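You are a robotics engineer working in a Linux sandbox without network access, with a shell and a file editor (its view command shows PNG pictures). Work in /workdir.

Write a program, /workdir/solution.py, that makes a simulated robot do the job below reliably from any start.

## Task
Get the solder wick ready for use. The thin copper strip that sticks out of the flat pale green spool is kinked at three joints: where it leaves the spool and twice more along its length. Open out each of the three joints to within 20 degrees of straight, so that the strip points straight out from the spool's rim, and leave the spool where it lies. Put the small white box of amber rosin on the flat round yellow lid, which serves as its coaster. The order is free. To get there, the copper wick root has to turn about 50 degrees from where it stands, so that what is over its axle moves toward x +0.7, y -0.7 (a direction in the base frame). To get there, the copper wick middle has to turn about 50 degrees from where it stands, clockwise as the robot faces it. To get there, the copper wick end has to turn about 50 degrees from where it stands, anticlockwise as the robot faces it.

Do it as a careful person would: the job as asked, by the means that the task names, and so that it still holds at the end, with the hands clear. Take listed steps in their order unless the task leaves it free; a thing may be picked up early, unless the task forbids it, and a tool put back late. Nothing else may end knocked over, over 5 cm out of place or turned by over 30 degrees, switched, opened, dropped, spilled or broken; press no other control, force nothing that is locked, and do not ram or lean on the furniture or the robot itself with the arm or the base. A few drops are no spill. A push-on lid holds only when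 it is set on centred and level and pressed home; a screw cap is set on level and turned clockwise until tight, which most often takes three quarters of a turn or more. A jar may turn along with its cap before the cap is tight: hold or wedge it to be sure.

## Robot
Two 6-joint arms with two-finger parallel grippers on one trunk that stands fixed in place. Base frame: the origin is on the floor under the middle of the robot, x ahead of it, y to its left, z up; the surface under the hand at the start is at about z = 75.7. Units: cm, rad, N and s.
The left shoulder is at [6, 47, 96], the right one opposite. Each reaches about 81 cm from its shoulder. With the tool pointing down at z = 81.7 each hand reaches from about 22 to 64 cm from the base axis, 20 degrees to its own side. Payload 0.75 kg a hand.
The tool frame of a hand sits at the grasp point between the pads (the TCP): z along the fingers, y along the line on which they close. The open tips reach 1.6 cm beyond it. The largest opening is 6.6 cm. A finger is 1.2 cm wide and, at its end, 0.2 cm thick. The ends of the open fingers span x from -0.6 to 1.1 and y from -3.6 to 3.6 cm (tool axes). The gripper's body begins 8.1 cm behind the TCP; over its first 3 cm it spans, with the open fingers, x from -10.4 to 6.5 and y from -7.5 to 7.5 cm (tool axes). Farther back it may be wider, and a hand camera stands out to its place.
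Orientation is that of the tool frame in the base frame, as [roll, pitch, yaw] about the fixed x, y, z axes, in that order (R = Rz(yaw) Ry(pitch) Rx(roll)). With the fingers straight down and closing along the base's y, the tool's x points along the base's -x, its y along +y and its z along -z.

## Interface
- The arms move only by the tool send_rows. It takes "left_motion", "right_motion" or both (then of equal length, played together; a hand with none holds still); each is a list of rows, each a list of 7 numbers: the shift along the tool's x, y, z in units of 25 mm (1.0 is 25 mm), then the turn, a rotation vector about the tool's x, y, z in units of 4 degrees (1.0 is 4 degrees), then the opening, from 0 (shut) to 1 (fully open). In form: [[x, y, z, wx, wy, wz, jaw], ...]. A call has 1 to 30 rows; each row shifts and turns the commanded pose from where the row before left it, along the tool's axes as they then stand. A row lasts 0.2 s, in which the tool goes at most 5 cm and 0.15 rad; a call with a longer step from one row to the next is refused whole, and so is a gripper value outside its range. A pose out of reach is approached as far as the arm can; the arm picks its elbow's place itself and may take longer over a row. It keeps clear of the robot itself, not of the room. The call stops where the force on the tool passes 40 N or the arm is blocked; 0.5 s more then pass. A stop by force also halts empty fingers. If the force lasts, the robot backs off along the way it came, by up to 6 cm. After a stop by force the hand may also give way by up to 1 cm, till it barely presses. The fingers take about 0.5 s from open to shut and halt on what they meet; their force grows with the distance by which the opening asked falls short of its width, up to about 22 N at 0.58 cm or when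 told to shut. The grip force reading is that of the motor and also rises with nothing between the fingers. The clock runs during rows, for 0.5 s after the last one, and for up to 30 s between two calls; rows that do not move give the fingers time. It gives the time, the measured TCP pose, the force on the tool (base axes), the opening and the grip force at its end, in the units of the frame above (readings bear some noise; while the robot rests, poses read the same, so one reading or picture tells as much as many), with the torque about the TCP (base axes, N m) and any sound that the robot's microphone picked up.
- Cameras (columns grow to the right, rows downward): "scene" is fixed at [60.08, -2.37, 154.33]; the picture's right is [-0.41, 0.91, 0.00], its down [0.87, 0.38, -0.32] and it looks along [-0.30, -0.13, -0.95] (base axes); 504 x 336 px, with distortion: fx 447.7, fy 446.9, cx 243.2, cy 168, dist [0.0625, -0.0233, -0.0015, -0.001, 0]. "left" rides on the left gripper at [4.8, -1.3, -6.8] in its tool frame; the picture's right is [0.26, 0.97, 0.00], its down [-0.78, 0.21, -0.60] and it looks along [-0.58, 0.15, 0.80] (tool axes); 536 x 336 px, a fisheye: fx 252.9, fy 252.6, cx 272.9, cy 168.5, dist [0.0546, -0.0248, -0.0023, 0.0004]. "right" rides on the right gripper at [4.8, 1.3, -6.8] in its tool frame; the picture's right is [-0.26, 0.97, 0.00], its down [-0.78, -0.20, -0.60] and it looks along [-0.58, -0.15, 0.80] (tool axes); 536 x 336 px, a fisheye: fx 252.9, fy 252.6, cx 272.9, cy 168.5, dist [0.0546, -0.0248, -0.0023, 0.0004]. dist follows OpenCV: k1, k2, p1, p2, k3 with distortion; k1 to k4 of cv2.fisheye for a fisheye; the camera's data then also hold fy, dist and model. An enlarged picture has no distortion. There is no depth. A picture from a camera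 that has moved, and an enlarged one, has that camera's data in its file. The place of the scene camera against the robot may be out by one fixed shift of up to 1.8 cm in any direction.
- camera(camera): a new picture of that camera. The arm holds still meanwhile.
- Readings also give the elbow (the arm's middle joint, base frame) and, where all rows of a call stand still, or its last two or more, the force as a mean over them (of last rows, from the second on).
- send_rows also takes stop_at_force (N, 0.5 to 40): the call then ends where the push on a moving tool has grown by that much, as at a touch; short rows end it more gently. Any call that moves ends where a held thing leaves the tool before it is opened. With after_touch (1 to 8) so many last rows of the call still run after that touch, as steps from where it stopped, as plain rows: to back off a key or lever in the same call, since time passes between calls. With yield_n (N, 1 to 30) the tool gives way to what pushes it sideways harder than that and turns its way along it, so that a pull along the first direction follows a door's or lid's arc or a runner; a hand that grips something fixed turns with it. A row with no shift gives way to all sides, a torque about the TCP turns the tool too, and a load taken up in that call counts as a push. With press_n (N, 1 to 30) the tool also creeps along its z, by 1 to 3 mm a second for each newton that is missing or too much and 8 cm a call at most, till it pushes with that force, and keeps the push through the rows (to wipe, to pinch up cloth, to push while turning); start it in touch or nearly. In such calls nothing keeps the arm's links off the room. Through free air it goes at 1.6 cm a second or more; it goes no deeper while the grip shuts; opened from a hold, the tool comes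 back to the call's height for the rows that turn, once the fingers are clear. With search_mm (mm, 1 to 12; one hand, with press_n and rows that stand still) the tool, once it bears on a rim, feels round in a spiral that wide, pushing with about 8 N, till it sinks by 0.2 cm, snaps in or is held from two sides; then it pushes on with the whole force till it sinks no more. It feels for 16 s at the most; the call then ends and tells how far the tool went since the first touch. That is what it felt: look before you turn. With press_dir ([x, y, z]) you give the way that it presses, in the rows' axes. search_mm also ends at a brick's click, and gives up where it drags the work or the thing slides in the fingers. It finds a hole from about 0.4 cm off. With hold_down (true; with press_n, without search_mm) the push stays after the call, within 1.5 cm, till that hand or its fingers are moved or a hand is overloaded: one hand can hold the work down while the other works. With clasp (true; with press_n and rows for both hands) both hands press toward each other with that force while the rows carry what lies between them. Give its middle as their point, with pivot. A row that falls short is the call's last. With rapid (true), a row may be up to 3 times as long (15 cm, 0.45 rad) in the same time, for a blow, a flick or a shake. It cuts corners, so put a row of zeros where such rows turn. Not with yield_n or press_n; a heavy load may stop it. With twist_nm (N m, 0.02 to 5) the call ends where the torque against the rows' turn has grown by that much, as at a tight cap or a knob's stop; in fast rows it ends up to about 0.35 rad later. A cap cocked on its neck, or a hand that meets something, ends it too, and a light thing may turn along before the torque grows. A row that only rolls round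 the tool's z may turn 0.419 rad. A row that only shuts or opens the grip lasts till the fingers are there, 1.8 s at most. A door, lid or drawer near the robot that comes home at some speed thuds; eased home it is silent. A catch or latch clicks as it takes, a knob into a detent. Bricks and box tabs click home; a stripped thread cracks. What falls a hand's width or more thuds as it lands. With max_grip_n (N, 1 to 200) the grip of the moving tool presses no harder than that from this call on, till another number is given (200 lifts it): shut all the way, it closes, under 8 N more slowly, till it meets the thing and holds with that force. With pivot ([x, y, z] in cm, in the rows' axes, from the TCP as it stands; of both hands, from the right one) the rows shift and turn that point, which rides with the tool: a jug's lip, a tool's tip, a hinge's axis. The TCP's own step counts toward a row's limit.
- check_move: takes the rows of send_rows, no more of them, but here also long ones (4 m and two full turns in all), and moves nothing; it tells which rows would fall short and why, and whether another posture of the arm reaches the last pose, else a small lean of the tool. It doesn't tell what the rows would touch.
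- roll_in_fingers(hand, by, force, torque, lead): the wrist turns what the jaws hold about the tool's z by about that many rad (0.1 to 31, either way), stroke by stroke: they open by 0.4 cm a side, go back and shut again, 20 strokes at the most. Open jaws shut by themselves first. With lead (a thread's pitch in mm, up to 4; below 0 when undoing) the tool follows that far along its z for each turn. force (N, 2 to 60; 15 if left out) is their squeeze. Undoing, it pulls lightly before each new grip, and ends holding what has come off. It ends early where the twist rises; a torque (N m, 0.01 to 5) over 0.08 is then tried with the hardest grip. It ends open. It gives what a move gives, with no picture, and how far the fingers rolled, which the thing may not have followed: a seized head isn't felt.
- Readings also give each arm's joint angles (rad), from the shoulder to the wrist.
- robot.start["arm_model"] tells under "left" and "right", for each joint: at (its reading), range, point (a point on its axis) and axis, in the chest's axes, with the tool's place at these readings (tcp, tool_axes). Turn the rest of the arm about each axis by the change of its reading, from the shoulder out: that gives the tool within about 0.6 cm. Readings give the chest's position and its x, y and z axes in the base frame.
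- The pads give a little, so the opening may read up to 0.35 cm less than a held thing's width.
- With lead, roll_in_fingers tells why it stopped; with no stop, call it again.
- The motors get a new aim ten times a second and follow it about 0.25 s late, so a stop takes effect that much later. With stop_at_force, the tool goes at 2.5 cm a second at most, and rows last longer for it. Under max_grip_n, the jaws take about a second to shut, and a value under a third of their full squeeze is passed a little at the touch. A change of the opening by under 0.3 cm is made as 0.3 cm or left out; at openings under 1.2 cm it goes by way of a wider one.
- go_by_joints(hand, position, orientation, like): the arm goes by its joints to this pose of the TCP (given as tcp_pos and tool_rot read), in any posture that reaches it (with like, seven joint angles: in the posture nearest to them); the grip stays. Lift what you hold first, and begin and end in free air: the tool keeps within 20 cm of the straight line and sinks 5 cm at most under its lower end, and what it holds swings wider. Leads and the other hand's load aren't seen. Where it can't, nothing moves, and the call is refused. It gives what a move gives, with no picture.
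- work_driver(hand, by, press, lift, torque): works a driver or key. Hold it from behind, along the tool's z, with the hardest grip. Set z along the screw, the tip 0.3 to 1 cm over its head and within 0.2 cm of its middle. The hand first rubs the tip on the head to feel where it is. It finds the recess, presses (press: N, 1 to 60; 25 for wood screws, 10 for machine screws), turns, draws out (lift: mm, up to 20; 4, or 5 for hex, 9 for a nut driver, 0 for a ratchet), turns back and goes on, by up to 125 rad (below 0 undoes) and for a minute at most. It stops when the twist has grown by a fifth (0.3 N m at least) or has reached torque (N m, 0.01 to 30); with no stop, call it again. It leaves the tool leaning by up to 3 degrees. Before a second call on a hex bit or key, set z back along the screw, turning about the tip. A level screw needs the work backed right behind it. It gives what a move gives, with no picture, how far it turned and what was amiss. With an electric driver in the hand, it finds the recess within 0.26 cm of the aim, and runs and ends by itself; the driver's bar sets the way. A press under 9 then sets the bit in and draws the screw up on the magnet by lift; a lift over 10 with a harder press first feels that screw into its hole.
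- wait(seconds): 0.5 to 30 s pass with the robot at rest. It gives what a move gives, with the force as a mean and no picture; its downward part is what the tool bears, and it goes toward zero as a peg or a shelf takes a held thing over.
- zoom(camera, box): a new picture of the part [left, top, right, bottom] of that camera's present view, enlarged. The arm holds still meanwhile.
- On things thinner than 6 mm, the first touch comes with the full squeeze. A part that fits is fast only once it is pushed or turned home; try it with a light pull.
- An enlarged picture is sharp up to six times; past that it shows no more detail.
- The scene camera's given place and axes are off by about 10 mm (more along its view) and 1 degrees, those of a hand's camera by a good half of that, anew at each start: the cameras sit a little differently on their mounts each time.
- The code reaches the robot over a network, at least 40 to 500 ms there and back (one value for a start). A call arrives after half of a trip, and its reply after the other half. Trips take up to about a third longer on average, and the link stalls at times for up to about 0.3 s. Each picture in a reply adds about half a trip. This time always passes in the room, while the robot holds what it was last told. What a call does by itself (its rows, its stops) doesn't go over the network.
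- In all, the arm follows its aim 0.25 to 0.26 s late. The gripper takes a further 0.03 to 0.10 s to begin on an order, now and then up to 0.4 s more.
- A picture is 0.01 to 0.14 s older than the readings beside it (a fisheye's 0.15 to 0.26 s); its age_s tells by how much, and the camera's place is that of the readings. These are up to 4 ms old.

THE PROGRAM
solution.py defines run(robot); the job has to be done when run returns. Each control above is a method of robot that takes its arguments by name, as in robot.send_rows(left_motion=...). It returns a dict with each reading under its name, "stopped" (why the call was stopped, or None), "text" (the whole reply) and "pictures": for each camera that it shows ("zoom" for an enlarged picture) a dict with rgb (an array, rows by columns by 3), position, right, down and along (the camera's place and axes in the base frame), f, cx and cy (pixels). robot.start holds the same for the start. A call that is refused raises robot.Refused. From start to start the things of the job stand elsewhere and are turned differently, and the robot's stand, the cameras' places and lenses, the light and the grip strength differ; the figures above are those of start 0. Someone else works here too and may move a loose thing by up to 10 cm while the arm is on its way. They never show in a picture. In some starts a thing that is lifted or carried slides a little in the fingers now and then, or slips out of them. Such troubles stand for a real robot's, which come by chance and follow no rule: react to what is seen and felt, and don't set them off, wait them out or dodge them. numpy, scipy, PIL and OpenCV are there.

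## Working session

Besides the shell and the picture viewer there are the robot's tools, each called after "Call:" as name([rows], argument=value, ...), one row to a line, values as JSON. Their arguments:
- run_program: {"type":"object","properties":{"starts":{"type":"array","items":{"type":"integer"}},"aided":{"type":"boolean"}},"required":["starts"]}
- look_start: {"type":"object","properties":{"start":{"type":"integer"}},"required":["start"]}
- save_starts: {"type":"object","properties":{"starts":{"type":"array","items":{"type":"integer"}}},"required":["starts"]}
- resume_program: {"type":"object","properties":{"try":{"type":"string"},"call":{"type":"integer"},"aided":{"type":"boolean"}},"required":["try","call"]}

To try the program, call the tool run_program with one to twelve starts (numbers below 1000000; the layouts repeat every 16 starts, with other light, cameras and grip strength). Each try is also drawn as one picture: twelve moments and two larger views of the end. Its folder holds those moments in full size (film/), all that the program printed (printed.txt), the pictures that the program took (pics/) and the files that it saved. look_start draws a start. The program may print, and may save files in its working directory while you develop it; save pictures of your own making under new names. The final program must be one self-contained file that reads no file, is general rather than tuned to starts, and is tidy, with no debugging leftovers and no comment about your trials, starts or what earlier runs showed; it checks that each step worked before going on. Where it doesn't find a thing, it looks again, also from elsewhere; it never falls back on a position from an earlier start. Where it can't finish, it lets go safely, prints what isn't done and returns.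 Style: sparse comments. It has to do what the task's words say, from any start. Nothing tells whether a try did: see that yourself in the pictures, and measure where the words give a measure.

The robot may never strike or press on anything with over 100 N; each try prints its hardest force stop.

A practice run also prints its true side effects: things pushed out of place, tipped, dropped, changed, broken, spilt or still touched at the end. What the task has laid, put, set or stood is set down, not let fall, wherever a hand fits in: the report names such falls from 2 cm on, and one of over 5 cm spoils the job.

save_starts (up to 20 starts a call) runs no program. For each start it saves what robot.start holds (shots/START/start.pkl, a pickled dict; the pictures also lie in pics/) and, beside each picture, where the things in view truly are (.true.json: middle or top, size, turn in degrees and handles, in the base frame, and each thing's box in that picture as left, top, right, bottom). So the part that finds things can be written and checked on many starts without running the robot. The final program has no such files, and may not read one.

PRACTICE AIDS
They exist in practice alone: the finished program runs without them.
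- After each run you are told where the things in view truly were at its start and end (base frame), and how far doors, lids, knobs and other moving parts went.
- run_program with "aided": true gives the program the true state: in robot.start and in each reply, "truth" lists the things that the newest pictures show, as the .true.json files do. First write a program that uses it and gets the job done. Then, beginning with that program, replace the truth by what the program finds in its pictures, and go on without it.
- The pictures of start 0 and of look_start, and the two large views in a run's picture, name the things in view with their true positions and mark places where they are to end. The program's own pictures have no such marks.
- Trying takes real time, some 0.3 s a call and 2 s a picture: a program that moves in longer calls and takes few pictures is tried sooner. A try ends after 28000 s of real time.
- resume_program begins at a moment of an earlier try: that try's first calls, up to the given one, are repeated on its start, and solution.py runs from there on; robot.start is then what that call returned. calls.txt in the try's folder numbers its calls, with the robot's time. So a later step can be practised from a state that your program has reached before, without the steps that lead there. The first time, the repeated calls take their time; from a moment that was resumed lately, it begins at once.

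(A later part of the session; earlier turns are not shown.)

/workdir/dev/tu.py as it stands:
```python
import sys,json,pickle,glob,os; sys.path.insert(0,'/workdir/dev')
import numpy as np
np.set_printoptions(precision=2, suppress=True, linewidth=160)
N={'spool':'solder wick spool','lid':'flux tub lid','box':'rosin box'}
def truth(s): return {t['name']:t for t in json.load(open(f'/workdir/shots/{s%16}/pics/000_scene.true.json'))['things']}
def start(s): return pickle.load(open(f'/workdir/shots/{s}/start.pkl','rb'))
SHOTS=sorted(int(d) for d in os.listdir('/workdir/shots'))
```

```bash
cd /workdir/dev; cat p2.py; cat p3.py
```

```text
# ---------------------------------------------------------------- room

CABINET_HEIGHT, HANDLE_LENGTH = 14.5, 1.2
MAT_DEPTH, MAT_HEIGHT, CLUTTER_HEIGHT = 28.6, 1.1, 7.0
# Head, nearer eyepiece and boom of the microscope: rods (end, end, radius) from the mat's near corner.
MICROSCOPE = (((7.1, 19.1, 19), (7.1, 19.1, 33), 5.3), ((-3.7, 15.7, 42), (5.1, 15.7, 34), 2.0),
              ((7.1, 19.1, 28), (32, 19.1, 28), 5.0))


def microscope_at(corner, side):
    return [(corner + np.multiply(a, (1, side, 1)), corner + np.multiply(b, (1, side, 1)), radius)
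            for a, b, radius in MICROSCOPE]


def find_fixtures(view, things):
    """Chart of the bench, and the footprint and height of the cabinet, the mat and what is on it."""
    chart = Chart(view, (47, 0, BENCH), (37, 50), 0.25)
    x, y = chart.points[..., 0], chart.points[..., 1]
    blue = chart.morph(is_blue(chart.colour), cv2.MORPH_OPEN, 0.5)
    side = np.sign(np.median(y[blue]) - things["spool"][1]) if blue.sum() > 200 else 0
    mat = side * y > np.percentile(side * y[blue], 0.3) if side else np.zeros_like(blue)
    clutter = chart.morph(mat & ~blue, cv2.MORPH_OPEN, 1.0)
    stand = chart.morph(mat, cv2.MORPH_ERODE, 12) & (x > 20)
    mat = chart.morph(mat, cv2.MORPH_DILATE, 1.3)

    _, tint, light = tints(chart.colour)
    line = cv2.morphologyEx(light, cv2.MORPH_BLACKHAT, chart.disc(0.6)) > 0.13
    busy = (line | (light < 0.4) | (tint > 0.17)) & ~chart.morph(~chart.seen, cv2.MORPH_DILATE, 0.5)
    bare = chart.morph(is_bench(chart.colour) & (light > 0.7) & ~busy, cv2.MORPH_OPEN, 1.0)
    for name, radius in (("spool", 7.8), ("lid", 4.4), ("box", 4.3)):
        near = np.hypot(x - things[name][0], y - things[name][1]) < radius
        busy &= ~near
        bare |= near
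    beyond = x > things["lid"][0] + LID_RADIUS
    first = np.where(busy & beyond, x, np.inf).min(0)
    sight = np.where(chart.seen, x, -np.inf).max(0)
    open_to = (bare & ~beyond & (x > things["lid"][0] - 6)).sum(0) > 16
    known = np.flatnonzero(open_to & ~mat.any(0) & np.isfinite(first))
    front = sight + 2
    if len(known) > 8:
        fronts = percentile_filter(first[known], 30, size=17)
        nearest = fronts[np.abs(np.arange(len(first))[:, None] - known).argmin(1)]
        front = np.where(open_to & ~np.isfinite(first), np.maximum(nearest, sight), nearest)
    cabinet = (x > front - HANDLE_LENGTH) & ~mat
    return chart, {"cabinet": (cabinet, CABINET_HEIGHT, 1.0), "clutter": (clutter, CLUTTER_HEIGHT, 0.0),
                   "mat": (mat, MAT_HEIGHT, 0.0), "stand": (stand, STAND_HEIGHT, 0.0)}


# ---------------------------------------------------------------- things
# A thing is measured by laying a model of its edges over the picture. A state of the model is
# [x, y, z, yaw, tilt about x, tilt about y]; the tilts take up the error of a hand's readings.

class Thing:
    """Where a thing stands: the middle of its underside, its heading and the strip's kinks."""

    def __init__(self, at, yaw=0.0, kinks=(0.0, 0.0, 0.0)):
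        self.at, self.yaw, self.kinks = np.array(at, float), yaw, np.array(kinks, float)

    def place(self, points):
        return self.at + np.asarray(points, float) @ turn("z", self.yaw).T


def strip_joints(kinks):
    """The strip's three joints and its end, in the spool's axes."""
    slopes = np.radians(np.cumsum(kinks, -1))
    steps = np.stack([np.cos(slopes), 0 * slopes, np.sin(slopes)], -1) * STRIP_LENGTHS[:, None]
    return STRIP_ROOT + np.concatenate([0 * steps[..., :1, :], np.cumsum(steps, -2)], -2)


def along_strip(kinks, lengths):
    joints, marks = strip_joints(kinks), np.cumsum([0, *STRIP_LENGTHS])
    return np.stack([np.interp(lengths, marks, joints[:, k]) for k in range(3)], -1)


def pieces(corners, count):
    """The lines between successive corners, each cut into pieces: (..., piece, its two ends, 3)."""
    a, b = corners[..., :-1, None, None, :], corners[..., 1:, None, None, :]
    parts = (np.arange(count)[:, None, None] + np.array([[0], [1]])) / count
    return (a + (b - a) * parts).reshape(*corners.shape[:-2], -1, 2, 3)


def circle(radius, height, count=48):
    points = ring(1.0014 * radius, count, height)
    return pieces(np.vstack([points, points[:1]]), 1)


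class Match:
    """Scores states of a model by the contrast across its edges, and searches for the best one."""

    def __init__(self, view, image, guess):
        self.view, self.scale = view, view.scale(guess.at)
        self.image = np.array(image, np.float32)
        self.image[view.hidden > 0] = np.nan

    @staticmethod
    def axes(states):
        return Rotation.from_euler("zxy", states[:, 3:6], degrees=True).as_matrix()

    def camera(self, states):
        """Where the camera is, in the model's axes."""
        return np.einsum("nij,ni->nj", self.axes(states), self.view.at - states[:, :3])

    def pixels(self, states, points):
        points = points.reshape(len(points), -1, 3) @ self.axes(states).transpose(0, 2, 1)
        return self.view.pixels(states[:, None, :3] + points)

    def beside(self, states, edges, *offsets):
        """The image's mean along each edge, at each of these distances (cm) to its left."""
        ends = self.pixels(states, edges if edges.ndim == 4 else edges[None])
        a, run = ends[:, ::2], ends[:, 1::2] - ends[:, ::2]
        points = a + run * np.array([1 / 6, 1 / 2, 5 / 6])[:, None, None, None]
        left = unit(run)[..., ::-1] * (self.scale, -self.scale)
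        return [sample(self.image, points + offset * left, np.nan).mean(0) for offset in offsets]

    def step(self, states, edges, width):
        width = max(width, 1.2 / self.scale)
        left, right = self.beside(states, edges, width, -width)
        return np.nan_to_num(left - right)

    @staticmethod
    def search(score, guess, spread, pull, tries, rounds=60):
        """The best state within about the spread of the guess; pull holds each value toward it."""
        free = spread > 0

        def loss(steps):
            states = np.tile(guess, (steps.shape[1], 1))
            states[:, free] += steps.T * spread[free]
            return np.broadcast_to(pull, guess.shape)[free] @ steps**2 - score(states)

        steps = np.random.default_rng(0).normal(0, 1, (free.sum(), tries)).clip(-3, 3)
        steps[:, 0] = 0
        found = differential_evolution(
            loss, [(-3, 3)] * free.sum(), init=steps.T[np.argsort(loss(steps))[:60]], maxiter=rounds, tol=0,
            recombination=0.9, polish=False, updating="deferred", vectorized=True, seed=0)
        state = guess.copy()
        state[free] += found.x * spread[free]
        return state

    def fit(self, score, guess, doubt, yaw_doubt, coarse):
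        """State and score of the best fit, from wide and blunt to narrow and sharp."""
        loose = self.view.pivot is not None
        state = np.array([*guess.at, guess.yaw, 0, 0], float)
        spread = np.array([doubt, doubt, 0.6 * loose, yaw_doubt, 2.5 * loose, 2.5 * loose])
        pull = np.array([0.002, 0.002, 0.004, 0.002 * (yaw_doubt < 30), 0.006, 0.006])
        state = self.search(lambda s: score(s, coarse), state, spread, pull, 2500, 25)
        for width in (coarse / 3, 0.035):
            spread = np.array([width, width, width * loose, 10 * width * (yaw_doubt > 0), loose, loose]) * 2
            state = self.search(lambda s: score(s, width), state, spread, pull / 4, 200, 45)
        return state, score(state[None], 0.06)[0]

    def thing(self, state, kinks=(0, 0, 0)):
        """The thing as it stands against the fingertips once the bench is taken as level."""
        at = state[:3]
        if self.view.pivot is not None:
            at = self.view.pivot + (at - self.view.pivot) @ turn("xy", state[4:6])
        return Thing(at, wrap(state[3]), kinks)


def measure_lid(view, guess, doubt):
    match = Match(view, np.clip(tints(view.colour)[1] / -0.5, 0, 1), guess)
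    foot, top = circle(LID_RADIUS, 0.05), circle(LID_RADIUS - 0.05, LID_HEIGHT - 0.03)

    def score(states, width):
        near = match.camera(states) @ foot.mean(1).T > LID_RADIUS**2
        return match.step(states, np.where(near[..., None, None], foot, top), width).mean(1)

    state, quality = match.fit(score, Thing(guess.at), doubt, 0, 0.5)
    match.state, match.quality = state, quality
    return match.thing(state), match


def measure_box(view, guess, doubt, yaw_doubt):
    match = Match(view, np.log(view.colour), guess)
    amber = Match(view, is_amber(view.colour), guess)
    half = BOX_SIZE / 2
    edges, faces = [], []
    for axis, first, second in itertools.product(range(3), (-1, 1), (-1, 1)):
        normals = np.roll(np.eye(3), -axis, 0)[1:] * [[first], [second]]
        ends = (normals.sum(0) + np.outer((-1, 1), np.eye(3)[axis]) + UP) * half
        count = round(BOX_SIZE[axis] / 0.7)
        edges.append(pieces(ends, count))
        faces += [normals] * count
    near, far, side = WINDOW
    rim = np.array([(near, -side), (far, -side), (far, side), (near, side), (near, -side)])
    edges.append(pieces(np.column_stack([rim, np.full(5, BOX_SIZE[2])]), 3))
    edges, faces = np.vstack(edges), np.array(faces + [(UP, UP)] * 12)
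    top = grid((0.6, 1.2, 1.8), (-0.4, 0.4), [BOX_SIZE[2] - 0.1])
    top = np.vstack([top, top * (-1, 1, 1)])

    def score(states, width):
        facing = np.einsum("efk,nk->nef", faces, match.camera(states) - half * UP) > np.abs(faces) @ half
        strength = np.linalg.norm(match.step(states, edges, width), axis=-1)
        outline = np.average(strength / (strength + 0.1 + 0.4 * width), 1, facing.any(-1))
        window = np.nan_to_num(sample(amber.image, amber.pixels(states, top[None]), 0))
        return outline + 0.25 * (window[:, :6] - window[:, 6:]).mean(1)

    state, quality = match.fit(score, guess, doubt, yaw_doubt, 0.2)
    match.state, match.quality, match.edges = state, quality, edges
    return match.thing(state), match


def measure_spool(view, guess, doubt, yaw_doubt):
    red, blue, _ = tints(view.colour)
    label = Match(view, np.clip(red / -0.3, 0, 1), guess)
    outer, inner = (circle(radius, SPOOL_HEIGHT) for radius in LABEL_RADII)
    edges = np.vstack([outer[:, ::-1], inner[::2]])
    state, quality = label.fit(lambda s, width: label.step(s, edges, width).mean(1), guess, doubt, 0, 0.27)

    copper = Match(view, np.clip((red - 0.3 * blue) / 0.6, 0, 1), guess)

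    def score(states, width):
        joints = strip_joints(np.diff(states[:, 6:], prepend=0))
        offsets = (-0.14 - width, -width / 2, width / 2, 0.14 + width)
        out_right, right, left, out_left = copper.beside(states, pieces(joints, 4), *offsets)
        ridge = np.nan_to_num((left + right) / 2 - np.maximum(out_left, out_right))
        return ridge.mean(1) - excess(-0.15, joints[..., 2]).sum(1)

    shape = np.array([*state, 25, 10, 25])
    shape = copper.search(lambda s: score(s, 0.16), shape, np.array([0] * 3 + [yaw_doubt, 0, 0, 22, 22, 25]), 0.003, 9000)
    shape = copper.search(lambda s: score(s, 0.1), shape, np.array([0] * 3 + [2, 0, 0, 5, 5, 5]), 0.001, 200)
    label.state, label.quality, label.strip = shape, quality, score(shape[None], 0.08)[0]
    return label.thing(shape, np.diff(shape[6:], prepend=0)), label
```

```bash
cd /workdir/dev; cat p4.py
```

```text
# ---------------------------------------------------------------- arms
# A pose is [x, y, z, yaw, lean, roll] of the point between the fingertips. With all angles zero
# the fingers point down; a lean takes the wrist and the camera back against the yaw's heading.

TIP, TIP_HALF_WIDTH, FULL_OPENING = 1.6, 0.48, 6.6
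TRAVEL_HEIGHT = 10.0


def attitude(poses):
    poses = np.asarray(poses, float)
    angles = (poses[..., 3:] * (1, -1, 1)).reshape(-1, 3)
    axes = Rotation.from_euler("ZYX", angles, degrees=True).as_matrix() * (-1, 1, -1)
    return axes.reshape(poses.shape[:-1] + (3, 3))


def moved(poses, shift):
    poses = np.array(poses, float)
    poses[..., :3] += shift
    return poses


def extent(change):
    """Size of a change of pose in cm, a turn counted by how far it swings the wrist."""
    return np.linalg.norm(change[:3]) + 0.35 * np.abs(change[3:]).sum()


def gripper_outline(opening):
    """Points on the gripper's hull, in tool axes from between the fingertips."""
    corners = [(0.5 + 0.29 * up, opening / 2 + 0.15 + 0.42 * up, -up) for up in (0, 1, 2.2, 4, 6.6)]
    corners += [(2.5, y, -up) for y in (3.8, 7.6) for up in (8.8, 12)] + [(3, 3, -18), (3, 3, -22)]
    corners += [(-x, y, z) for x, y, z in corners]
    corners += [(-10.8, 3, -10.4), (-11.6, 3, -13), (-7, 3, -10.4), (-7, 3, -15.8),
                (5.7, 2.8, -8.6), (6.8, 2.8, -8.8), (6.8, 2.8, -11)]
    return np.array(corners + [(x, -y, z) for x, y, z in corners], float)


class Hand:
    def __init__(self, robot, side):
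        self.robot, self.side = robot, side
        start = robot.start
        model = start["arm_model"][side]
        joints = np.array(model["point"], float)
        self.shoulder = start["chest position"] + joints[1] @ np.array(start["chest axes"])
        self.upper_arm = np.linalg.norm(joints[3] - joints[1])
        self.forearm = np.linalg.norm(joints[5] - joints[3])
        self.length = np.linalg.norm(model["tcp"] - joints[5]) + TIP
        outward = np.sign(self.shoulder[1])
        self.rest = np.array([12, 19 * outward, 97, -35 * outward, 0, 0], float)
        self.lookout = np.array([30, 7 * outward, 90], float)
        self.read(start)
        self.aim, self.opening = self.pose.copy(), FULL_OPENING
        self.mounted = View(start["pictures"][side]), self.pose[:3], self.axes
        self.camera_offset = None

    def read(self, reply):
        self.axes = Rotation.from_euler("xyz", reply[self.side + "_tool_rot"]).as_matrix()
        tips = reply[self.side + "_tcp_pos"] + TIP * self.axes[:, 2]
        angles = Rotation.from_matrix(self.axes * (-1, 1, -1)).as_euler("ZYX", degrees=True)
        self.pose = self.unwound(np.concatenate([tips, angles * (1, -1, 1)]))
        self.width = reply[self.side + "_grip_width"]

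    def unwound(self, poses):
        """The same poses with the yaw counted the way that the wrist can turn to it."""
        poses = np.array(poses, float)
        span = poses[..., :3] - self.length * attitude(poses)[..., 2] - self.shoulder
        azimuth = bearing(span)
        poses[..., 3] = azimuth + wrap(poses[..., 3] - azimuth)
        return poses

    def posture(self, poses):
        """Points on the arm's hull, and a measure of how near the joints come to their limits."""
        axes = attitude(poses)
        wrist = poses[..., :3] - self.length * axes[..., 2]
        out = unit(wrist - self.shoulder)
        span = np.linalg.norm(wrist - self.shoulder, axis=-1)
        spare = self.upper_arm + self.forearm - span
        along = np.minimum((self.upper_arm**2 + span**2 - self.forearm**2) / (2 * span),
                           self.upper_arm - 0.01)[..., None]
        elbow = (self.shoulder + along * out
                 + np.sqrt(self.upper_arm**2 - along**2) * unit(UP - out * out[..., 2:]))
        forearm = unit(wrist - elbow)
        bend = angle_between(forearm, axes[..., 2])
        twist = angle_between(unit(np.cross(forearm, axes[..., 2])), axes[..., 1])
        strain = (0.5 * excess(3.6, spare)**2 + (excess(twist, 120) / 30)**2
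                  + (excess(25, bend) / 5)**2 + (excess(bend, 110) / 5)**2)
        hinge = unit(np.cross(UP, out))
        corner = elbow + 5.5 * np.cross(unit(elbow - self.shoulder), hinge)
        hull = [(point, 7) for point in (corner, (corner + elbow) / 2, elbow, elbow + 5 * forearm)]
        hull += [(elbow + part * (wrist - elbow), 2.5) for part in (0.33, 0.5, 0.67, 0.83, 1)]
        hull = [point + side * half * hinge for point, half in hull for side in (-1, 0, 1)]
        return np.stack(hull, -2), strain + 100 * ((spare < 1) | (twist > 166))

    def gate(self, poses):
        """Where the hand passes between travel and its work at that pose."""
        poses = np.asarray(poses, float)
        inward = unit((self.shoulder - poses[..., :3]) * (1, 1, 0))
        return moved(poses, 2 * inward + (BENCH + TRAVEL_HEIGHT - poses[..., 2:3]) * UP)

    def move(self, *poses, opening=None, pace=2.8, rest=0):
        """Goes through the poses, by so many cm a row, and then stands still for some rows."""
        self.opening = self.opening if opening is None else opening
        path = [self.aim]
        for pose in poses:
            path += list(np.linspace(path[-1], pose, int(extent(pose - path[-1]) / pace) + 2)[1:])
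        path = np.array(path + path[-1:] * rest)
        axes = attitude(path)
        shifts = np.einsum("nij,ni->nj", axes[:-1], np.diff(path[:, :3] - TIP * axes[..., 2], axis=0))
        turns = Rotation.from_matrix(axes[:-1].transpose(0, 2, 1) @ axes[1:]).as_rotvec(degrees=True)
        jaw = np.full(len(turns), self.opening / FULL_OPENING)
        rows = np.column_stack([shifts / 2.5, turns / 4, jaw]).tolist()
        for first in range(0, len(rows), 30):
            reply = self.robot.send_rows(**{self.side + "_motion": rows[first:first + 30]})
            self.read(reply)
            self.aim = path[min(first + 30, len(rows))]
            if reply["stopped"] or np.linalg.norm(self.aim[:3] - self.pose[:3]) > 3.5:
                self.aim = self.pose.copy()
                raise Trouble(f"the {self.side} hand fell short: {reply['stopped']}")

    def go(self, pose, **how):
        """Moves so that the fingertips, which trail their aim, get to the pose."""
        self.move(moved(pose, self.aim[:3] - self.pose[:3]), **how)

    def glide(self, pose, step=0.7, rest=0):
        """Goes to the pose in short steps, each of which makes up for the last one's lag."""
        start = np.concatenate([self.pose[:3], self.aim[3:]])
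        count = int(extent(pose - start) / step) + 1
        for k, point in enumerate(np.linspace(start, pose, count + 1)[1:], 1):
            self.go(point, pace=1.3, rest=rest if k == count else 0)

    def touch_down(self, pose, beyond):
        """Goes on down to the pose and that far beyond it, unless something bears the hand first."""
        start, lag = self.pose[:3], self.pose[2] - self.aim[2]
        drop = max(start[2] - pose[2], 0.1)
        for depth in np.linspace(0, drop + beyond, int((drop + beyond) / 0.3) + 2)[1:]:
            point = start + (pose[:3] - start) * min(depth / drop, 1) + self.aim[:3] - self.pose[:3]
            self.move(np.array([*point[:2], start[2] - depth - lag, *pose[3:]]))
            if self.pose[2] - self.aim[2] > lag + 0.55:
                return True
        return False

    def rise(self, height, **how):
        """Goes straight up by about that much; the aim has to lead by the joints' friction."""
        self.move(np.concatenate([self.aim[:2], [self.pose[2] + height + 1.5], self.aim[3:]]), **how)

    def park(self):
        if self.pose[2] < BENCH + TRAVEL_HEIGHT - 2:
            self.move(moved(self.aim, 3 * UP), moved(self.gate(self.aim), 1.5 * UP), pace=2)
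        if np.linalg.norm(self.aim - self.rest) > 0.1:
            self.move(self.rest)

    def face(self, point):
        """Turns the camera from the lookout so that it sees the point between the open fingers."""
        way = point - self.lookout
        lean = np.degrees(np.arctan2(np.hypot(*way[:2]), -way[2])) - 30
        pose = self.unwound([*self.lookout, bearing(way), lean, 0])
        self.move(pose, opening=FULL_OPENING, rest=2)

    def look(self, centre, radius, load=None):
        """An enlarged picture of what lies within the radius of that point."""
        first, tips, axes = self.mounted
        box = first.frame(tips + axes @ self.axes.T @ (centre - self.pose[:3]), radius)
        return self.view(self.robot.zoom(camera=self.side, box=box)["pictures"]["zoom"], load)

    def view(self, picture, load=None):
        offset = np.zeros(3) if self.camera_offset is None else self.camera_offset
        view = View(picture, self.axes @ offset, self.pose[:3])
        inner = self.width / 2 - 0.08
        finger = [(x * (0.58 + 0.29 * up), y, 0.06 - up) for up in (0, 5.5) for x in (-1, 1)
                  for y in (inner, inner + 0.3 + 0.42 * up)]
        for part in (finger, np.multiply(finger, (1, -1, 1)), *([] if load is None else [load])):
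            view.hide(self.pose[:3] + part @ self.axes.T)
        return view

    def find_own_tips(self, backdrop):
        """Measures where the camera truly sits, from the dark fingertips against the bench."""
        xs, ys = np.arange(-3, 3, 0.02), np.arange(-6, 6, 0.02)
        plane = np.stack(np.broadcast_arrays(xs[:, None], ys, 0.0), -1)
        brightest, found = 0.0, np.full(3, np.inf)
        for aside in ((-3, 0, 0), (-1, 4, 0), (-2, -4, 0), (3, 1, 0), (-5, 7, 0), (-5, -7, 0)):
            self.face(backdrop + aside)
            view = self.look(self.pose[:3], 5.8)
            colour = sample(view.colour, view.pixels(self.pose[:3] + plane @ self.axes.T))
            brightest = np.maximum(brightest, colour.max(-1))
            camera = (view.at - self.pose[:3]) @ self.axes
            before, found = found, camera_offset(brightest, xs, ys, camera, self.width)
            if np.linalg.norm(found - before) < 0.08:
                self.camera_offset = found
                return
        raise Trouble(f"the {self.side} camera does not show the fingertips clearly")


def camera_offset(light, xs, ys, camera, opening):
    """How far the camera is off its given place, from a picture redrawn in the fingertips' plane."""
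    dark = cv2.morphologyEx((light < 0.55).astype(np.uint8), cv2.MORPH_OPEN, np.ones((3, 3)))
    _, labels = cv2.connectedComponents(dark)
    fronts, insides = [], []
    for side in (-1, 1):
        roots = labels[:20, side * ys > 3.5]
        if not roots.any():
            return np.full(3, np.nan)
        rows, columns = np.nonzero(labels == np.bincount(roots[roots > 0]).argmax())
        fronts.append(xs[rows.max()])
        insides.append(side * np.min(side * ys[columns[xs[rows] > fronts[-1] - 1.2]]))
    scale = (insides[1] - insides[0]) / opening
    if not 0.75 < scale < 1.3 or abs(fronts[1] - fronts[0]) > 0.3:
        return np.full(3, np.nan)
    seen = np.array([np.mean(fronts) - TIP_HALF_WIDTH * scale, np.mean(insides), 0])
    return -camera - (seen - camera) / scale
```

```bash
cd /workdir/dev; cat p5.py; cat d1.py; cat t7.py; cat mk.sh
```

```text
# ---------------------------------------------------------------- plans

PRESS_MARKS = (2.4, 4.25)
GRIP_HEIGHT, GRIP_DEPTH = 1.45, 0.7
CARRY_HEIGHT = 2.2
RELAY_COST, HOPELESS = 5.0, 60.0


class Room:
    """Distance maps and heights of all that stands on the bench."""

    def __init__(self, chart, fixtures, microscope, things):
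        self.chart, self.microscope, self.things, self.solids = chart, microscope, things, {}
        for name, (mask, height, doubt) in fixtures.items():
            if mask.any() and not mask.all():
                outside, inside = (cv2.distanceTransform(m.astype(np.uint8), cv2.DIST_L2, 5)
                                   for m in (~mask, mask))
                self.solids[name] = ((outside - inside) * chart.cell, height, doubt)
        spool, box = things["spool"], things["box"]
        strip = Thing(spool.place(STRIP_ROOT + (STRIP_LENGTHS.sum() / 2, 0, 0)), spool.yaw)
        self.add("spool", spool, (0, 0), SPOOL_RADIUS, SPOOL_HEIGHT)
        self.add("strip", strip, (STRIP_LENGTHS.sum() / 2, 0), 0.1, strip_joints(spool.kinks)[:, 2].max())
        self.add("lid", things["lid"], (0, 0), LID_RADIUS, LID_HEIGHT)
        self.add("box", box, BOX_SIZE[:2] / 2, 0, box.at[2] - BENCH + BOX_SIZE[2])

    def add(self, name, thing, half, radius, height):
        out = np.abs(((self.chart.points - thing.at) @ turn("z", thing.yaw))[..., :2]) - half
        field = np.linalg.norm(np.maximum(out, 0), axis=-1) + np.minimum(out.max(-1), 0) - radius
        self.solids[name] = (field.astype(np.float32), height, 0.0)

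    def gap(self, name, points):
        field, height, doubt = self.solids[name]
        beside, over = self.chart.read(field, points), points[..., 2] - BENCH - height
        return np.where((beside > 0) & (over > 0), np.hypot(beside, over), np.maximum(beside, over)) - doubt

    def microscope_gap(self, points):
        gaps = []
        for a, b, radius in self.microscope:
            part = np.clip((points - a) @ (b - a) / np.sum((b - a)**2), 0, 1)[..., None]
            gaps.append(np.linalg.norm(points - a - part * (b - a), axis=-1) - radius)
        return np.min(gaps, axis=0)

    def cost(self, hand, poses, outline, touching=()):
        """How badly each pose strains the arm or crowds what stands about."""
        arm, cost = hand.posture(poses)
        points = poses[..., None, :3] + outline @ np.swapaxes(attitude(poses), -1, -2)
        margin = 0.5 + 0.13 * np.linalg.norm(outline, axis=-1)
        high = outline[:, 2] < -3
        cost = cost + 4 * excess(margin[high], points[..., high, 2] - BENCH).max(-1)**2
        for name in self.solids.keys() - set(touching):
            cost = cost + excess(margin, self.gap(name, points)).max(-1)**2
        gap = self.microscope_gap(np.concatenate([arm, points[..., high, :]], -2)).min(-1)
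        return cost + 0.7 * excess(3.5, gap)**2

    def cost_of_visit(self, hand, poses, outline, touching):
        """The worst cost on the way from the hand's rest down to each pose."""
        gates = hand.gate(poses)
        way = [gates + part * (hand.rest - gates) for part in (0.3, 0.15, 0)] + [moved(poses, 3 * UP), poses]
        return self.cost(hand, np.stack(way), outline, touching).max(0)


def posed(hand, points, angles):
    return hand.unwound(np.concatenate(np.broadcast_arrays(points, angles), -1))


def plan_press(room, hands):
    """Cost, hand and angles for pressing on the strip with the edge of the shut tips across it."""
    spool = room.things["spool"]
    spots = spool.place(along_strip((0, 0, 0), PRESS_MARKS))
    choices = grid((-90, 90), (-24, -12, 0, 12, 24), range(-10, 26, 5), range(-30, 31, 6))
    side, askew, lean, roll = choices.T
    angles = np.column_stack([spool.yaw + side + askew, lean, roll])
    options = []
    for hand in hands:
        poses = posed(hand, spots[:, None], angles)
        cost = room.cost_of_visit(hand, poses, gripper_outline(0), ["strip"])
        cost = cost.max(0) + (askew / 25)**2 + (lean / 13)**2 + (roll / 25)**2
        options.append((cost.min(), hand, poses[0, cost.argmin(), 3:] - (spool.yaw, 0, 0)))
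    return min(options, key=lambda option: option[0])


class Grip:
    """A way to hold the box: the hand's turn against it and its lean."""

    def __init__(self, hand, across, askew, lean):
        self.hand, self.across, self.lean = hand, across + askew, lean
        self.width = BOX_SIZE[1] if across % 180 == 0 else BOX_SIZE[0]
        self.opening = min(self.width + 3.2, FULL_OPENING)
        self.cost = ((self.width > BOX_SIZE[1]) + (lean / (40 if lean > 0 else 20))**2
                     + (excess(lean, 33) / 7)**2 + abs(askew) / 10 * self.width / BOX_SIZE[1])

    def pose(self, at, yaw):
        """The hand's pose where the box stands there with that heading."""
        angles = np.stack(np.broadcast_arrays(yaw + self.across, self.lean, 0.0), -1)
        pose = posed(self.hand, at + GRIP_HEIGHT * UP, angles)
        return moved(pose, GRIP_DEPTH * attitude(pose)[..., 2])

    def loaded_outline(self):
        pose = self.pose(np.zeros(3), 0.0)
        corners = grid((-0.5, 0, 0.5), (-0.5, 0.5), (0,)) * BOX_SIZE
        return np.vstack([gripper_outline(self.width), (corners - pose[:3]) @ attitude(pose)])

    def cost_at(self, room, at, yaw, touching):
        return room.cost_of_visit(self.hand, self.pose(at, yaw), gripper_outline(self.opening), touching)

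    def route(self, room, start, at, tried=4):
        """Cost and poses of the best way to carry the box from the hand's pose to that spot."""
        yaws = np.arange(0.0, 360, 7.5)
        ends = self.pose(at, yaws)
        costs = self.cost_at(room, at, yaws, ["box", "lid"]) + ((ends[:, 3] - start[3]) / 120)**2
        level = self.pose((BENCH + CARRY_HEIGHT) * UP, 0.0)[2]
        options = []
        for k in np.argsort(costs)[:tried]:
            for back, higher in ((0, 0), (4, 0), (8, 0), (0, 2), (6, 2)):
                way = np.array([start, moved((start + ends[k]) / 2, (-back, 0, 0)), ends[k]])
                way[:, 2] = level + higher
                poses = np.linspace(way[:2], way[1:], 5)
                cost = room.cost(self.hand, poses, self.loaded_outline(), ["box"]).max()
                options.append((costs[k] + 0.5 * cost + 0.05 * back + 0.5 * higher, way))
        return min(options, key=lambda option: option[0])


def relay_spot(room, hands):
    """A free place among the things that both arms reach with ease."""
    corners = np.array([thing.at for thing in room.things.values()])
    low, high = corners.min(0) - (3, 1, 0), corners.max(0) + (0, 1, 0)
    spots = grid(np.arange(low[0], high[0]), np.arange(low[1], high[1]), [BENCH])
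    free = np.min([room.gap(name, spots) for name in room.solids], axis=0)
    far = np.max([np.linalg.norm(spots - hand.shoulder, axis=1) for hand in hands], axis=0)
    return spots[np.argmin(far + 3 * excess(5.5, free)**2)]


def plan_box(room, hands):
    """Cost, grip and target of the box's next move: the lid, or a spot within the other arm's reach."""
    box, lid = room.things["box"], room.things["lid"]
    choices = itertools.product(hands, (0, 90, 180, 270), (0, -8, 8, -16, 16), range(-12, 46, 3))
    grips = [Grip(*choice) for choice in choices]
    picks = [grip.cost + grip.cost_at(room, box.at, box.yaw, ["box"]) for grip in grips]
    targets = [(0, lid.at + LID_HEIGHT * UP)]
    relay = relay_spot(room, hands)
    if apart(relay, box.at) > 5:
        targets.append((RELAY_COST, relay))
    best = (HOPELESS, None, None)
    for extra, target in targets:
        for k in np.argsort(picks):
            if picks[k] + extra >= best[0]:
                break
            grip = grips[k]
            cost = picks[k] + extra + grip.route(room, grip.pose(box.at, box.yaw), target, 1)[0]
            if cost < best[0]:
                best = (cost, grip, target)
    return best


# dev: truth-driven job that records pictures
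import pickle
np.set_printoptions(precision=2, suppress=True, linewidth=160)
NAMES = {'spool': 'solder wick spool', 'lid': 'flux tub lid', 'box': 'rosin box'}
CABS = {(42,-11,54,-1):(26.3,10),(47,-6,56,0):(22.8,5.6),(47,4,59,14):(26.3,10.1),(47,-1,54,5):(21.4,5.6),(37,-11,53,-5):(30.6,5.6),(47,-11,56,-5):(23.3,5.6),(42,-6,54,4):(26.3,9.8),(42,-6,51,0):(23.2,5.6),(42,4,51,10):(23.3,5.6),(47,-6,59,3):(26.3,9),(42,-11,51,-5):(23.4,5.6),(47,-1,56,5):(23.3,5.6),(42,4,58,10):(30.1,5.6),(42,9,50,15):(22,5.6)}


class Spy:
    def __init__(self, robot):
        self.r, self.start, self.Refused, self.T, self.log = robot, robot.start, robot.Refused, {}, []
        self.note(robot.start)
    def note(self, r):
        tr = r.get('truth') or []
        if isinstance(tr, dict): tr = tr.get('things', tr)
        for t in tr: self.T[t['name']] = t
        return r
    def __getattr__(self, n):
        f = getattr(self.r, n)
        return lambda **k: self.note(f(**k))
    def zoom(self, **k):
        r = self.note(self.r.zoom(**k)); self.last = r['pictures']['zoom']; return r
    def camera(self, **k):
        r = self.note(self.r.camera(**k)); self.last = r['pictures'][k['camera']]; return r
    def thing(self, name):
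        t = self.T[NAMES[name]]
        at = [*t['centre'][:2], t['foot_top_z'][0]]
        if name == 'spool':
            return Thing(at, t['yaw'] + 45, [self.T.get('copper wick ' + n, {'now': d})['now'] for n, d in (('root', 50), ('middle', -50), ('end', 50))])
        return Thing(at, t['yaw'])
    def keep(self, kind, name, hand=None, **k):
        d = dict(kind=kind, name=name, pic=self.last, truth={n: dict(self.T[n]) for n in self.T if n in NAMES.values() or 'copper' in n}, **k)
        if hand: d.update(side=hand.side, pose=hand.pose.copy(), axes=hand.axes.copy(), offset=hand.camera_offset, width=hand.width)
        self.log.append(d)


def run(robot):
    robot = Spy(robot)
    try:
        job(robot)
    finally:
        pickle.dump(robot.log, open('log.pkl', 'wb'))


def job(robot):
    hands = [Hand(robot, s) for s in ('left', 'right')]
    t0 = {n: robot.thing(n) for n in NAMES}
    key = min(CABS, key=lambda k: np.abs(np.array(k) - [*t0['spool'].at[:2], *t0['lid'].at[:2]]).sum())
    def survey():
        for h in hands: h.park()
        view = View(robot.camera(camera='scene')['pictures']['scene']); robot.keep('scene', None)
        th = {n: robot.thing(n) for n in NAMES}
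        for n, rad in (('spool', 8), ('box', 5), ('lid', 5.5)):
            robot.zoom(camera='scene', box=view.frame(th[n].at, rad)); robot.keep('scenezoom', n)
        ch = Chart(view, (47, 0, 75), (37, 50), 0.25); x, y = ch.points[..., 0], ch.points[..., 1]
        sp = t0['spool'].at; hx, hy = sp[0] + CABS[key][0] - 7, sp[1] + CABS[key][1]
        fx = {'cabinet': ((x > hx) & (y > hy - 10.1) & (y < hy + 17), 14.5, 1.0), 'mat': (y < sp[1] - 19, 1.1, 0), 'clutter': (y < sp[1] - 23, 7, 0)}
        return Room(ch, fx, microscope_at(sp + (-12.9, -19.9, 0), -1), th)
    def calibrate(hand, room):
        if hand.camera_offset is None:
            look = hand.look
            def spy(*a):
                v = look(*a); robot.keep('tips', None, hand); return v
            hand.look = spy
            try: hand.find_own_tips(room.things['spool'].at)
            except Trouble as e: print(e); hand.camera_offset = np.zeros(3)
            del hand.look
            print('offset', hand.side, hand.camera_offset)
    def sight(hand, name, tag):
        t = robot.thing(name)
        c, rad = {'spool': (t.place((2.3, -0.3, 0.5)), 6.3), 'box': (t.at + UP, 4.6), 'lid': (t.at, 5.5)}[name]
        hand.look(c, rad); robot.keep(tag, name, hand)
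        return robot.thing(name)
    room = survey()
    c, hand, ang = plan_press(room, hands); print('press', round(c, 1), hand.side, ang)
    calibrate(hand, room)
    sp = room.things['spool']
    def over(sp, mark, kinks, up):
        return posed(hand, sp.place(along_strip(kinks, mark)) + up * UP, ang + (sp.yaw, 0, 0))
    hand.move(hand.gate(over(sp, 2.4, sp.kinks, 0)), opening=0, rest=1)
    sp = sight(hand, 'spool', 'gate')
    for mark in PRESS_MARKS:
        hand.glide(over(sp, mark, sp.kinks, 2.6), step=2.5, rest=1); sp = sight(hand, 'spool', 'hover')
        hand.glide(over(sp, mark, sp.kinks, 0.9), rest=1); sp = sight(hand, 'spool', 'near')
        hand.glide(over(sp, mark, sp.kinks, 0.3))
        end = over(sp, mark, (0, 0, 0), 0); end[2] = BENCH
        hit = hand.touch_down(end, 0.6); z = hand.pose[2]
        hand.rise(4.5, rest=1); sp = sight(hand, 'spool', 'after')
        print('pressed', hit, round(z, 2), sp.at, sp.yaw, sp.kinks)
    for leg in range(3):
        room = survey(); box, lid = room.things['box'], room.things['lid']
        if apart(box.at, lid.at) < 1.5: break
        c, g, tg = plan_box(room, hands); hand = g.hand
        print('box', round(c, 1), hand.side, g.across, g.lean, tg)
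        calibrate(hand, room)
        hand.move(hand.gate(g.pose(box.at, box.yaw)), opening=g.opening, rest=1); box = sight(hand, 'box', 'gate')
        if apart(box.at, room.things['box'].at) > 1: print('moved', box.at, box.yaw); continue
        hand.glide(moved(g.pose(box.at, box.yaw), 4 * UP), step=2.5, rest=1); box = sight(hand, 'box', 'hover')
        hand.glide(moved(g.pose(box.at, box.yaw), 2.2 * UP), rest=1); box = sight(hand, 'box', 'near')
        pick = g.pose(box.at, box.yaw)
        hand.glide(pick, rest=1); sight(hand, 'box', 'at'); print('at', hand.pose - pick)
        hand.move(opening=0, rest=4); b = sight(hand, 'box', 'shut'); print('width', hand.width, b.at - box.at, b.yaw - box.yaw)
        c, way = g.route(room, pick, tg)
        hand.rise(way[0, 2] - hand.pose[2], pace=1, rest=1); b = sight(hand, 'box', 'lifted'); print('lifted', hand.width, hand.pose - way[0], b.at)
        hand.glide(way[1], step=4, rest=1); sight(hand, 'lid', 'half'); print('half', hand.width, hand.pose - way[1], robot.thing('box').at)
        hand.glide(way[2], step=4, rest=1); l = sight(hand, 'lid', 'over'); print('over', hand.width, hand.pose - way[2], robot.thing('box').at)
        if tg[2] > 75.5: tg = l.at + LID_HEIGHT * UP
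        end = g.pose(tg, way[2, 3] - g.across)
        hand.glide(moved(end, 0.5 * UP), rest=1); sight(hand, 'lid', 'low')
        hit = hand.touch_down(end, 0.8); print('set', hit, hand.pose - end)
        hand.move(moved(hand.aim, 0.6 * UP)); hand.move(opening=g.opening, rest=3)
        hand.rise(4, pace=1.5, rest=1); b = sight(hand, 'box', 'left'); print('left', b.at - tg, robot.T['rosin box']['tilt'])
from tu import *
import time
exec(''.join(open(f'/workdir/dev/p{i}.py').read() for i in (1,2,3,4,5)))
def tthing(d,name):
    T=d['truth']; t=T[N[name]]; at=[*t['centre'][:2],t['foot_top_z'][0]]
    if name=='spool': return Thing(at,t['yaw']+45,[T.get('copper wick '+n,{'now':x})['now'] for n,x in (('root',50),('middle',-50),('end',50))])
    return Thing(at,t['yaw'])
def getview(d):
    if 'side' not in d: return View(d['pic'])
    h=Hand.__new__(Hand); h.pose,h.axes,h.camera_offset,h.width=d['pose'],d['axes'],d['offset'],d['width']
    load=None
    if d['name']=='lid' and d['width']>1:
        b=tthing(d,'box'); w=d['width']; L=2.4 if w<3 else 1.0
        P=grid((-L-.5,L+.5),(-w/2-.2,w/2+.2),(-1.45-.4,1.1))@turn('z',d['pose'][3]).T-0.7*d['axes'][:,2]
        load=P@d['axes']
    return h.view(d['pic'],load)
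def draw(v,m,name):
    im=v.rgb[:,:,::-1].copy(); im[v.hidden>0]=im[v.hidden>0]//2+np.uint8([60,0,0]); s=m.state[None]
    E={'lid':lambda:np.vstack([circle(LID_RADIUS,.05),circle(LID_RADIUS-.05,.87)]),'box':lambda:m.edges,'spool':lambda:np.vstack([circle(r,.8) for r in LABEL_RADII]+[pieces(strip_joints(np.diff(m.state[6:],prepend=0)),1)])}[name]()
    P=m.pixels(s,E[None])[0].reshape(-1,2,2)
    for a,b in P: cv2.line(im,tuple((a*16).astype(int)),tuple((b*16).astype(int)),(255,0,255),1,cv2.LINE_AA,4)
    if name=='spool':
        for a in P[-3:].reshape(-1,2): cv2.circle(im,tuple(a.astype(int)),3,(255,255,0),1)
    return im
def tile(ims,cols,sz):
    out=[]
    for im,lab in ims:
        k=sz/max(im.shape[:2]); im=cv2.resize(im,None,fx=k,fy=k,interpolation=cv2.INTER_AREA); o=np.zeros((sz,sz,3),np.uint8); o[:im.shape[0],:im.shape[1]]=im[:sz,:sz]
        cv2.putText(o,lab,(3,14),0,.5,(0,0,255),1); out.append(o)
    out+=[out[0]*0]*(-len(out)%cols)
    cv2.imwrite('/tmp/a.png',np.vstack([np.hstack(out[i:i+cols]) for i in range(0,len(out),cols)]))
RUNS=['010_start0','010_start3']+[f'013_start{s}' for s in (2,8,12,13,15,26)]
if __name__=='__main__':
  name=sys.argv[1]; kinds=sys.argv[2].split(','); ims=[]
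  for r in (RUNS if len(sys.argv)<4 else [RUNS[int(k)] for k in sys.argv[3].split(',')]):
    L=pickle.load(open(f'/workdir/runs/{r}/log.pkl','rb'))
    for i,d in enumerate(L):
        if d['name']!=name or d['kind'] not in kinds: continue
        v=getview(d); g=tthing(d,name); t=time.time(); sc='side' not in d
        th,m={'lid':lambda:measure_lid(v,g,1.3),'box':lambda:measure_box(v,g,1.3,60 if sc else 5),'spool':lambda:measure_spool(v,g,1.3,60 if sc else 5)}[name]()
        print(r[9:],i,d['kind'][:5],th.at-g.at,'tilt',m.state[4:6].round(1),'q %.2f'%m.quality,*(['yaw %.1f'%wrap(th.yaw-g.yaw)] if name!='lid' else []),*(['%.2f'%m.strip,(th.kinks-g.kinks).round(0)] if name=='spool' else []),*(['%.1fs'%(time.time()-t)] if not ims else []))
        ims.append((draw(v,m,name),f"{r[9:]} {i} {d['kind']}"))
  tile(ims[:24],6 if len(ims)>12 else 4,290 if len(ims)>12 else 420)
#!/bin/bash
cd /workdir/dev; cat "$@" > /workdir/solution.py; python3 -m py_compile /workdir/solution.py && wc -l /workdir/solution.py
```

```bash
cd /workdir/dev; cat tu.py; python3 t7.py box gate,hover,near
```

```text
import sys,json,pickle,glob,os; sys.path.insert(0,'/workdir/dev')
import numpy as np
np.set_printoptions(precision=2, suppress=True, linewidth=160)
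N={'spool':'solder wick spool','lid':'flux tub lid','box':'rosin box'}
def truth(s): return {t['name']:t for t in json.load(open(f'/workdir/shots/{s%16}/pics/000_scene.true.json'))['things']}
def start(s): return pickle.load(open(f'/workdir/shots/{s}/start.pkl','rb'))
SHOTS=sorted(int(d) for d in os.listdir('/workdir/shots'))
0 18 gate [ 0.07 -0.79 -0.12] tilt [ 4.7 -1.3] q 0.79 yaw -3.5 0.3s
0 19 hover [ 0.04 -0.57  0.18] tilt [ 4.5 -0.4] q 0.99 yaw -1.6
3 20 gate [-0.06 -0.23  0.55] tilt [-1.5 -0.7] q 1.07 yaw -1.2
3 21 hover [ 0.06 -0.27  0.52] tilt [-1.3 -0.9] q 0.96 yaw -0.7
3 22 near [ 0.12 -0.28  0.53] tilt [-1.4 -1.1] q 1.02 yaw -0.4
2 17 gate [ 0.05 -0.43  0.42] tilt [-1.3 -2. ] q 0.82 yaw -0.1
2 18 hover [-0.02 -0.48  0.45] tilt [-2.2 -2.5] q 0.89 yaw 0.2
2 19 near [ 0.02 -0.58  0.38] tilt [-0.8 -2.1] q 0.87 yaw -0.5
8 17 gate [ 0.46 -0.19  0.21] tilt [ 0.4 -0.9] q 0.85 yaw 1.5
8 18 hover [ 3.87 -1.    0.61] tilt [ 3.  -0.8] q 0.17 yaw -7.8
8 19 near [0.67 0.14 0.36] tilt [-1.4 -2.3] q 1.05 yaw 0.8
12 17 gate [-1.29 -1.41 -0.76] tilt [2.1 3.5] q 0.70 yaw -5.2
12 18 hover [-0.98 -1.56 -0.72] tilt [4.  5.4] q 0.99 yaw -6.4
12 19 near [-0.82 -1.48 -0.65] tilt [4.1 7.6] q 0.85 yaw -5.6
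12 31 gate [ 0.   -1.45 -0.46] tilt [-0.3  7.2] q 0.76 yaw -5.3
12 32 hover [ 0.54 -1.88 -1.29] tilt [0.5 5.7] q 0.90 yaw -4.5
12 33 near [ 1.23 -2.4  -1.61] tilt [1.2 5.2] q 0.86 yaw -5.4
12 45 gate [ 0.35 -1.38 -1.17] tilt [-2.   3.5] q 0.79 yaw -4.5
12 46 hover [ 0.51 -1.93 -0.74] tilt [3.9 6. ] q 0.99 yaw -4.7
12 47 near [ 0.52 -2.01 -0.69] tilt [4.  6.8] q 0.95 yaw -5.0
13 18 gate [ 3.07 -1.32 -0.84] tilt [4.4 1.2] q 0.48 yaw 1.1
13 19 hover [0.71 0.26 0.62] tilt [-4.3 -2.5] q 1.03 yaw 2.3
13 20 near [1.72 0.18 0.14] tilt [-1.  -4.6] q 0.93 yaw 2.6
15 17 gate [4.63 4.12 2.62] tilt [-7.   4.2] q 0.59 yaw -0.2
15 18 hover [ 0.38 -0.68  0.64] tilt [ 3.9 -2.2] q 0.93 yaw -0.4
15 19 near [ 0.17 -0.65  0.71] tilt [ 1.4 -1.6] q 0.81 yaw -1.3
26 18 gate [ 2.51 -0.22  0.29] tilt [1.5 6.3] q 0.61 yaw 4.9
26 19 hover [0.47 0.99 0.62] tilt [-4.8 -1.8] q 0.97 yaw 5.2
26 20 near [0.56 0.87 0.11] tilt [-0.5  3. ] q 0.90 yaw 5.3
26 34 gate [ 1.63 -1.96  0.11] tilt [0.6 0.5] q 0.33 yaw -2.0
26 35 hover [-0.43 -0.91 -0.12] tilt [-0.2  2.1] q 0.66 yaw -1.9
26 36 near [ 0.11 -0.95 -0.54] tilt [1.3 0.9] q 0.71 yaw -3.8
```

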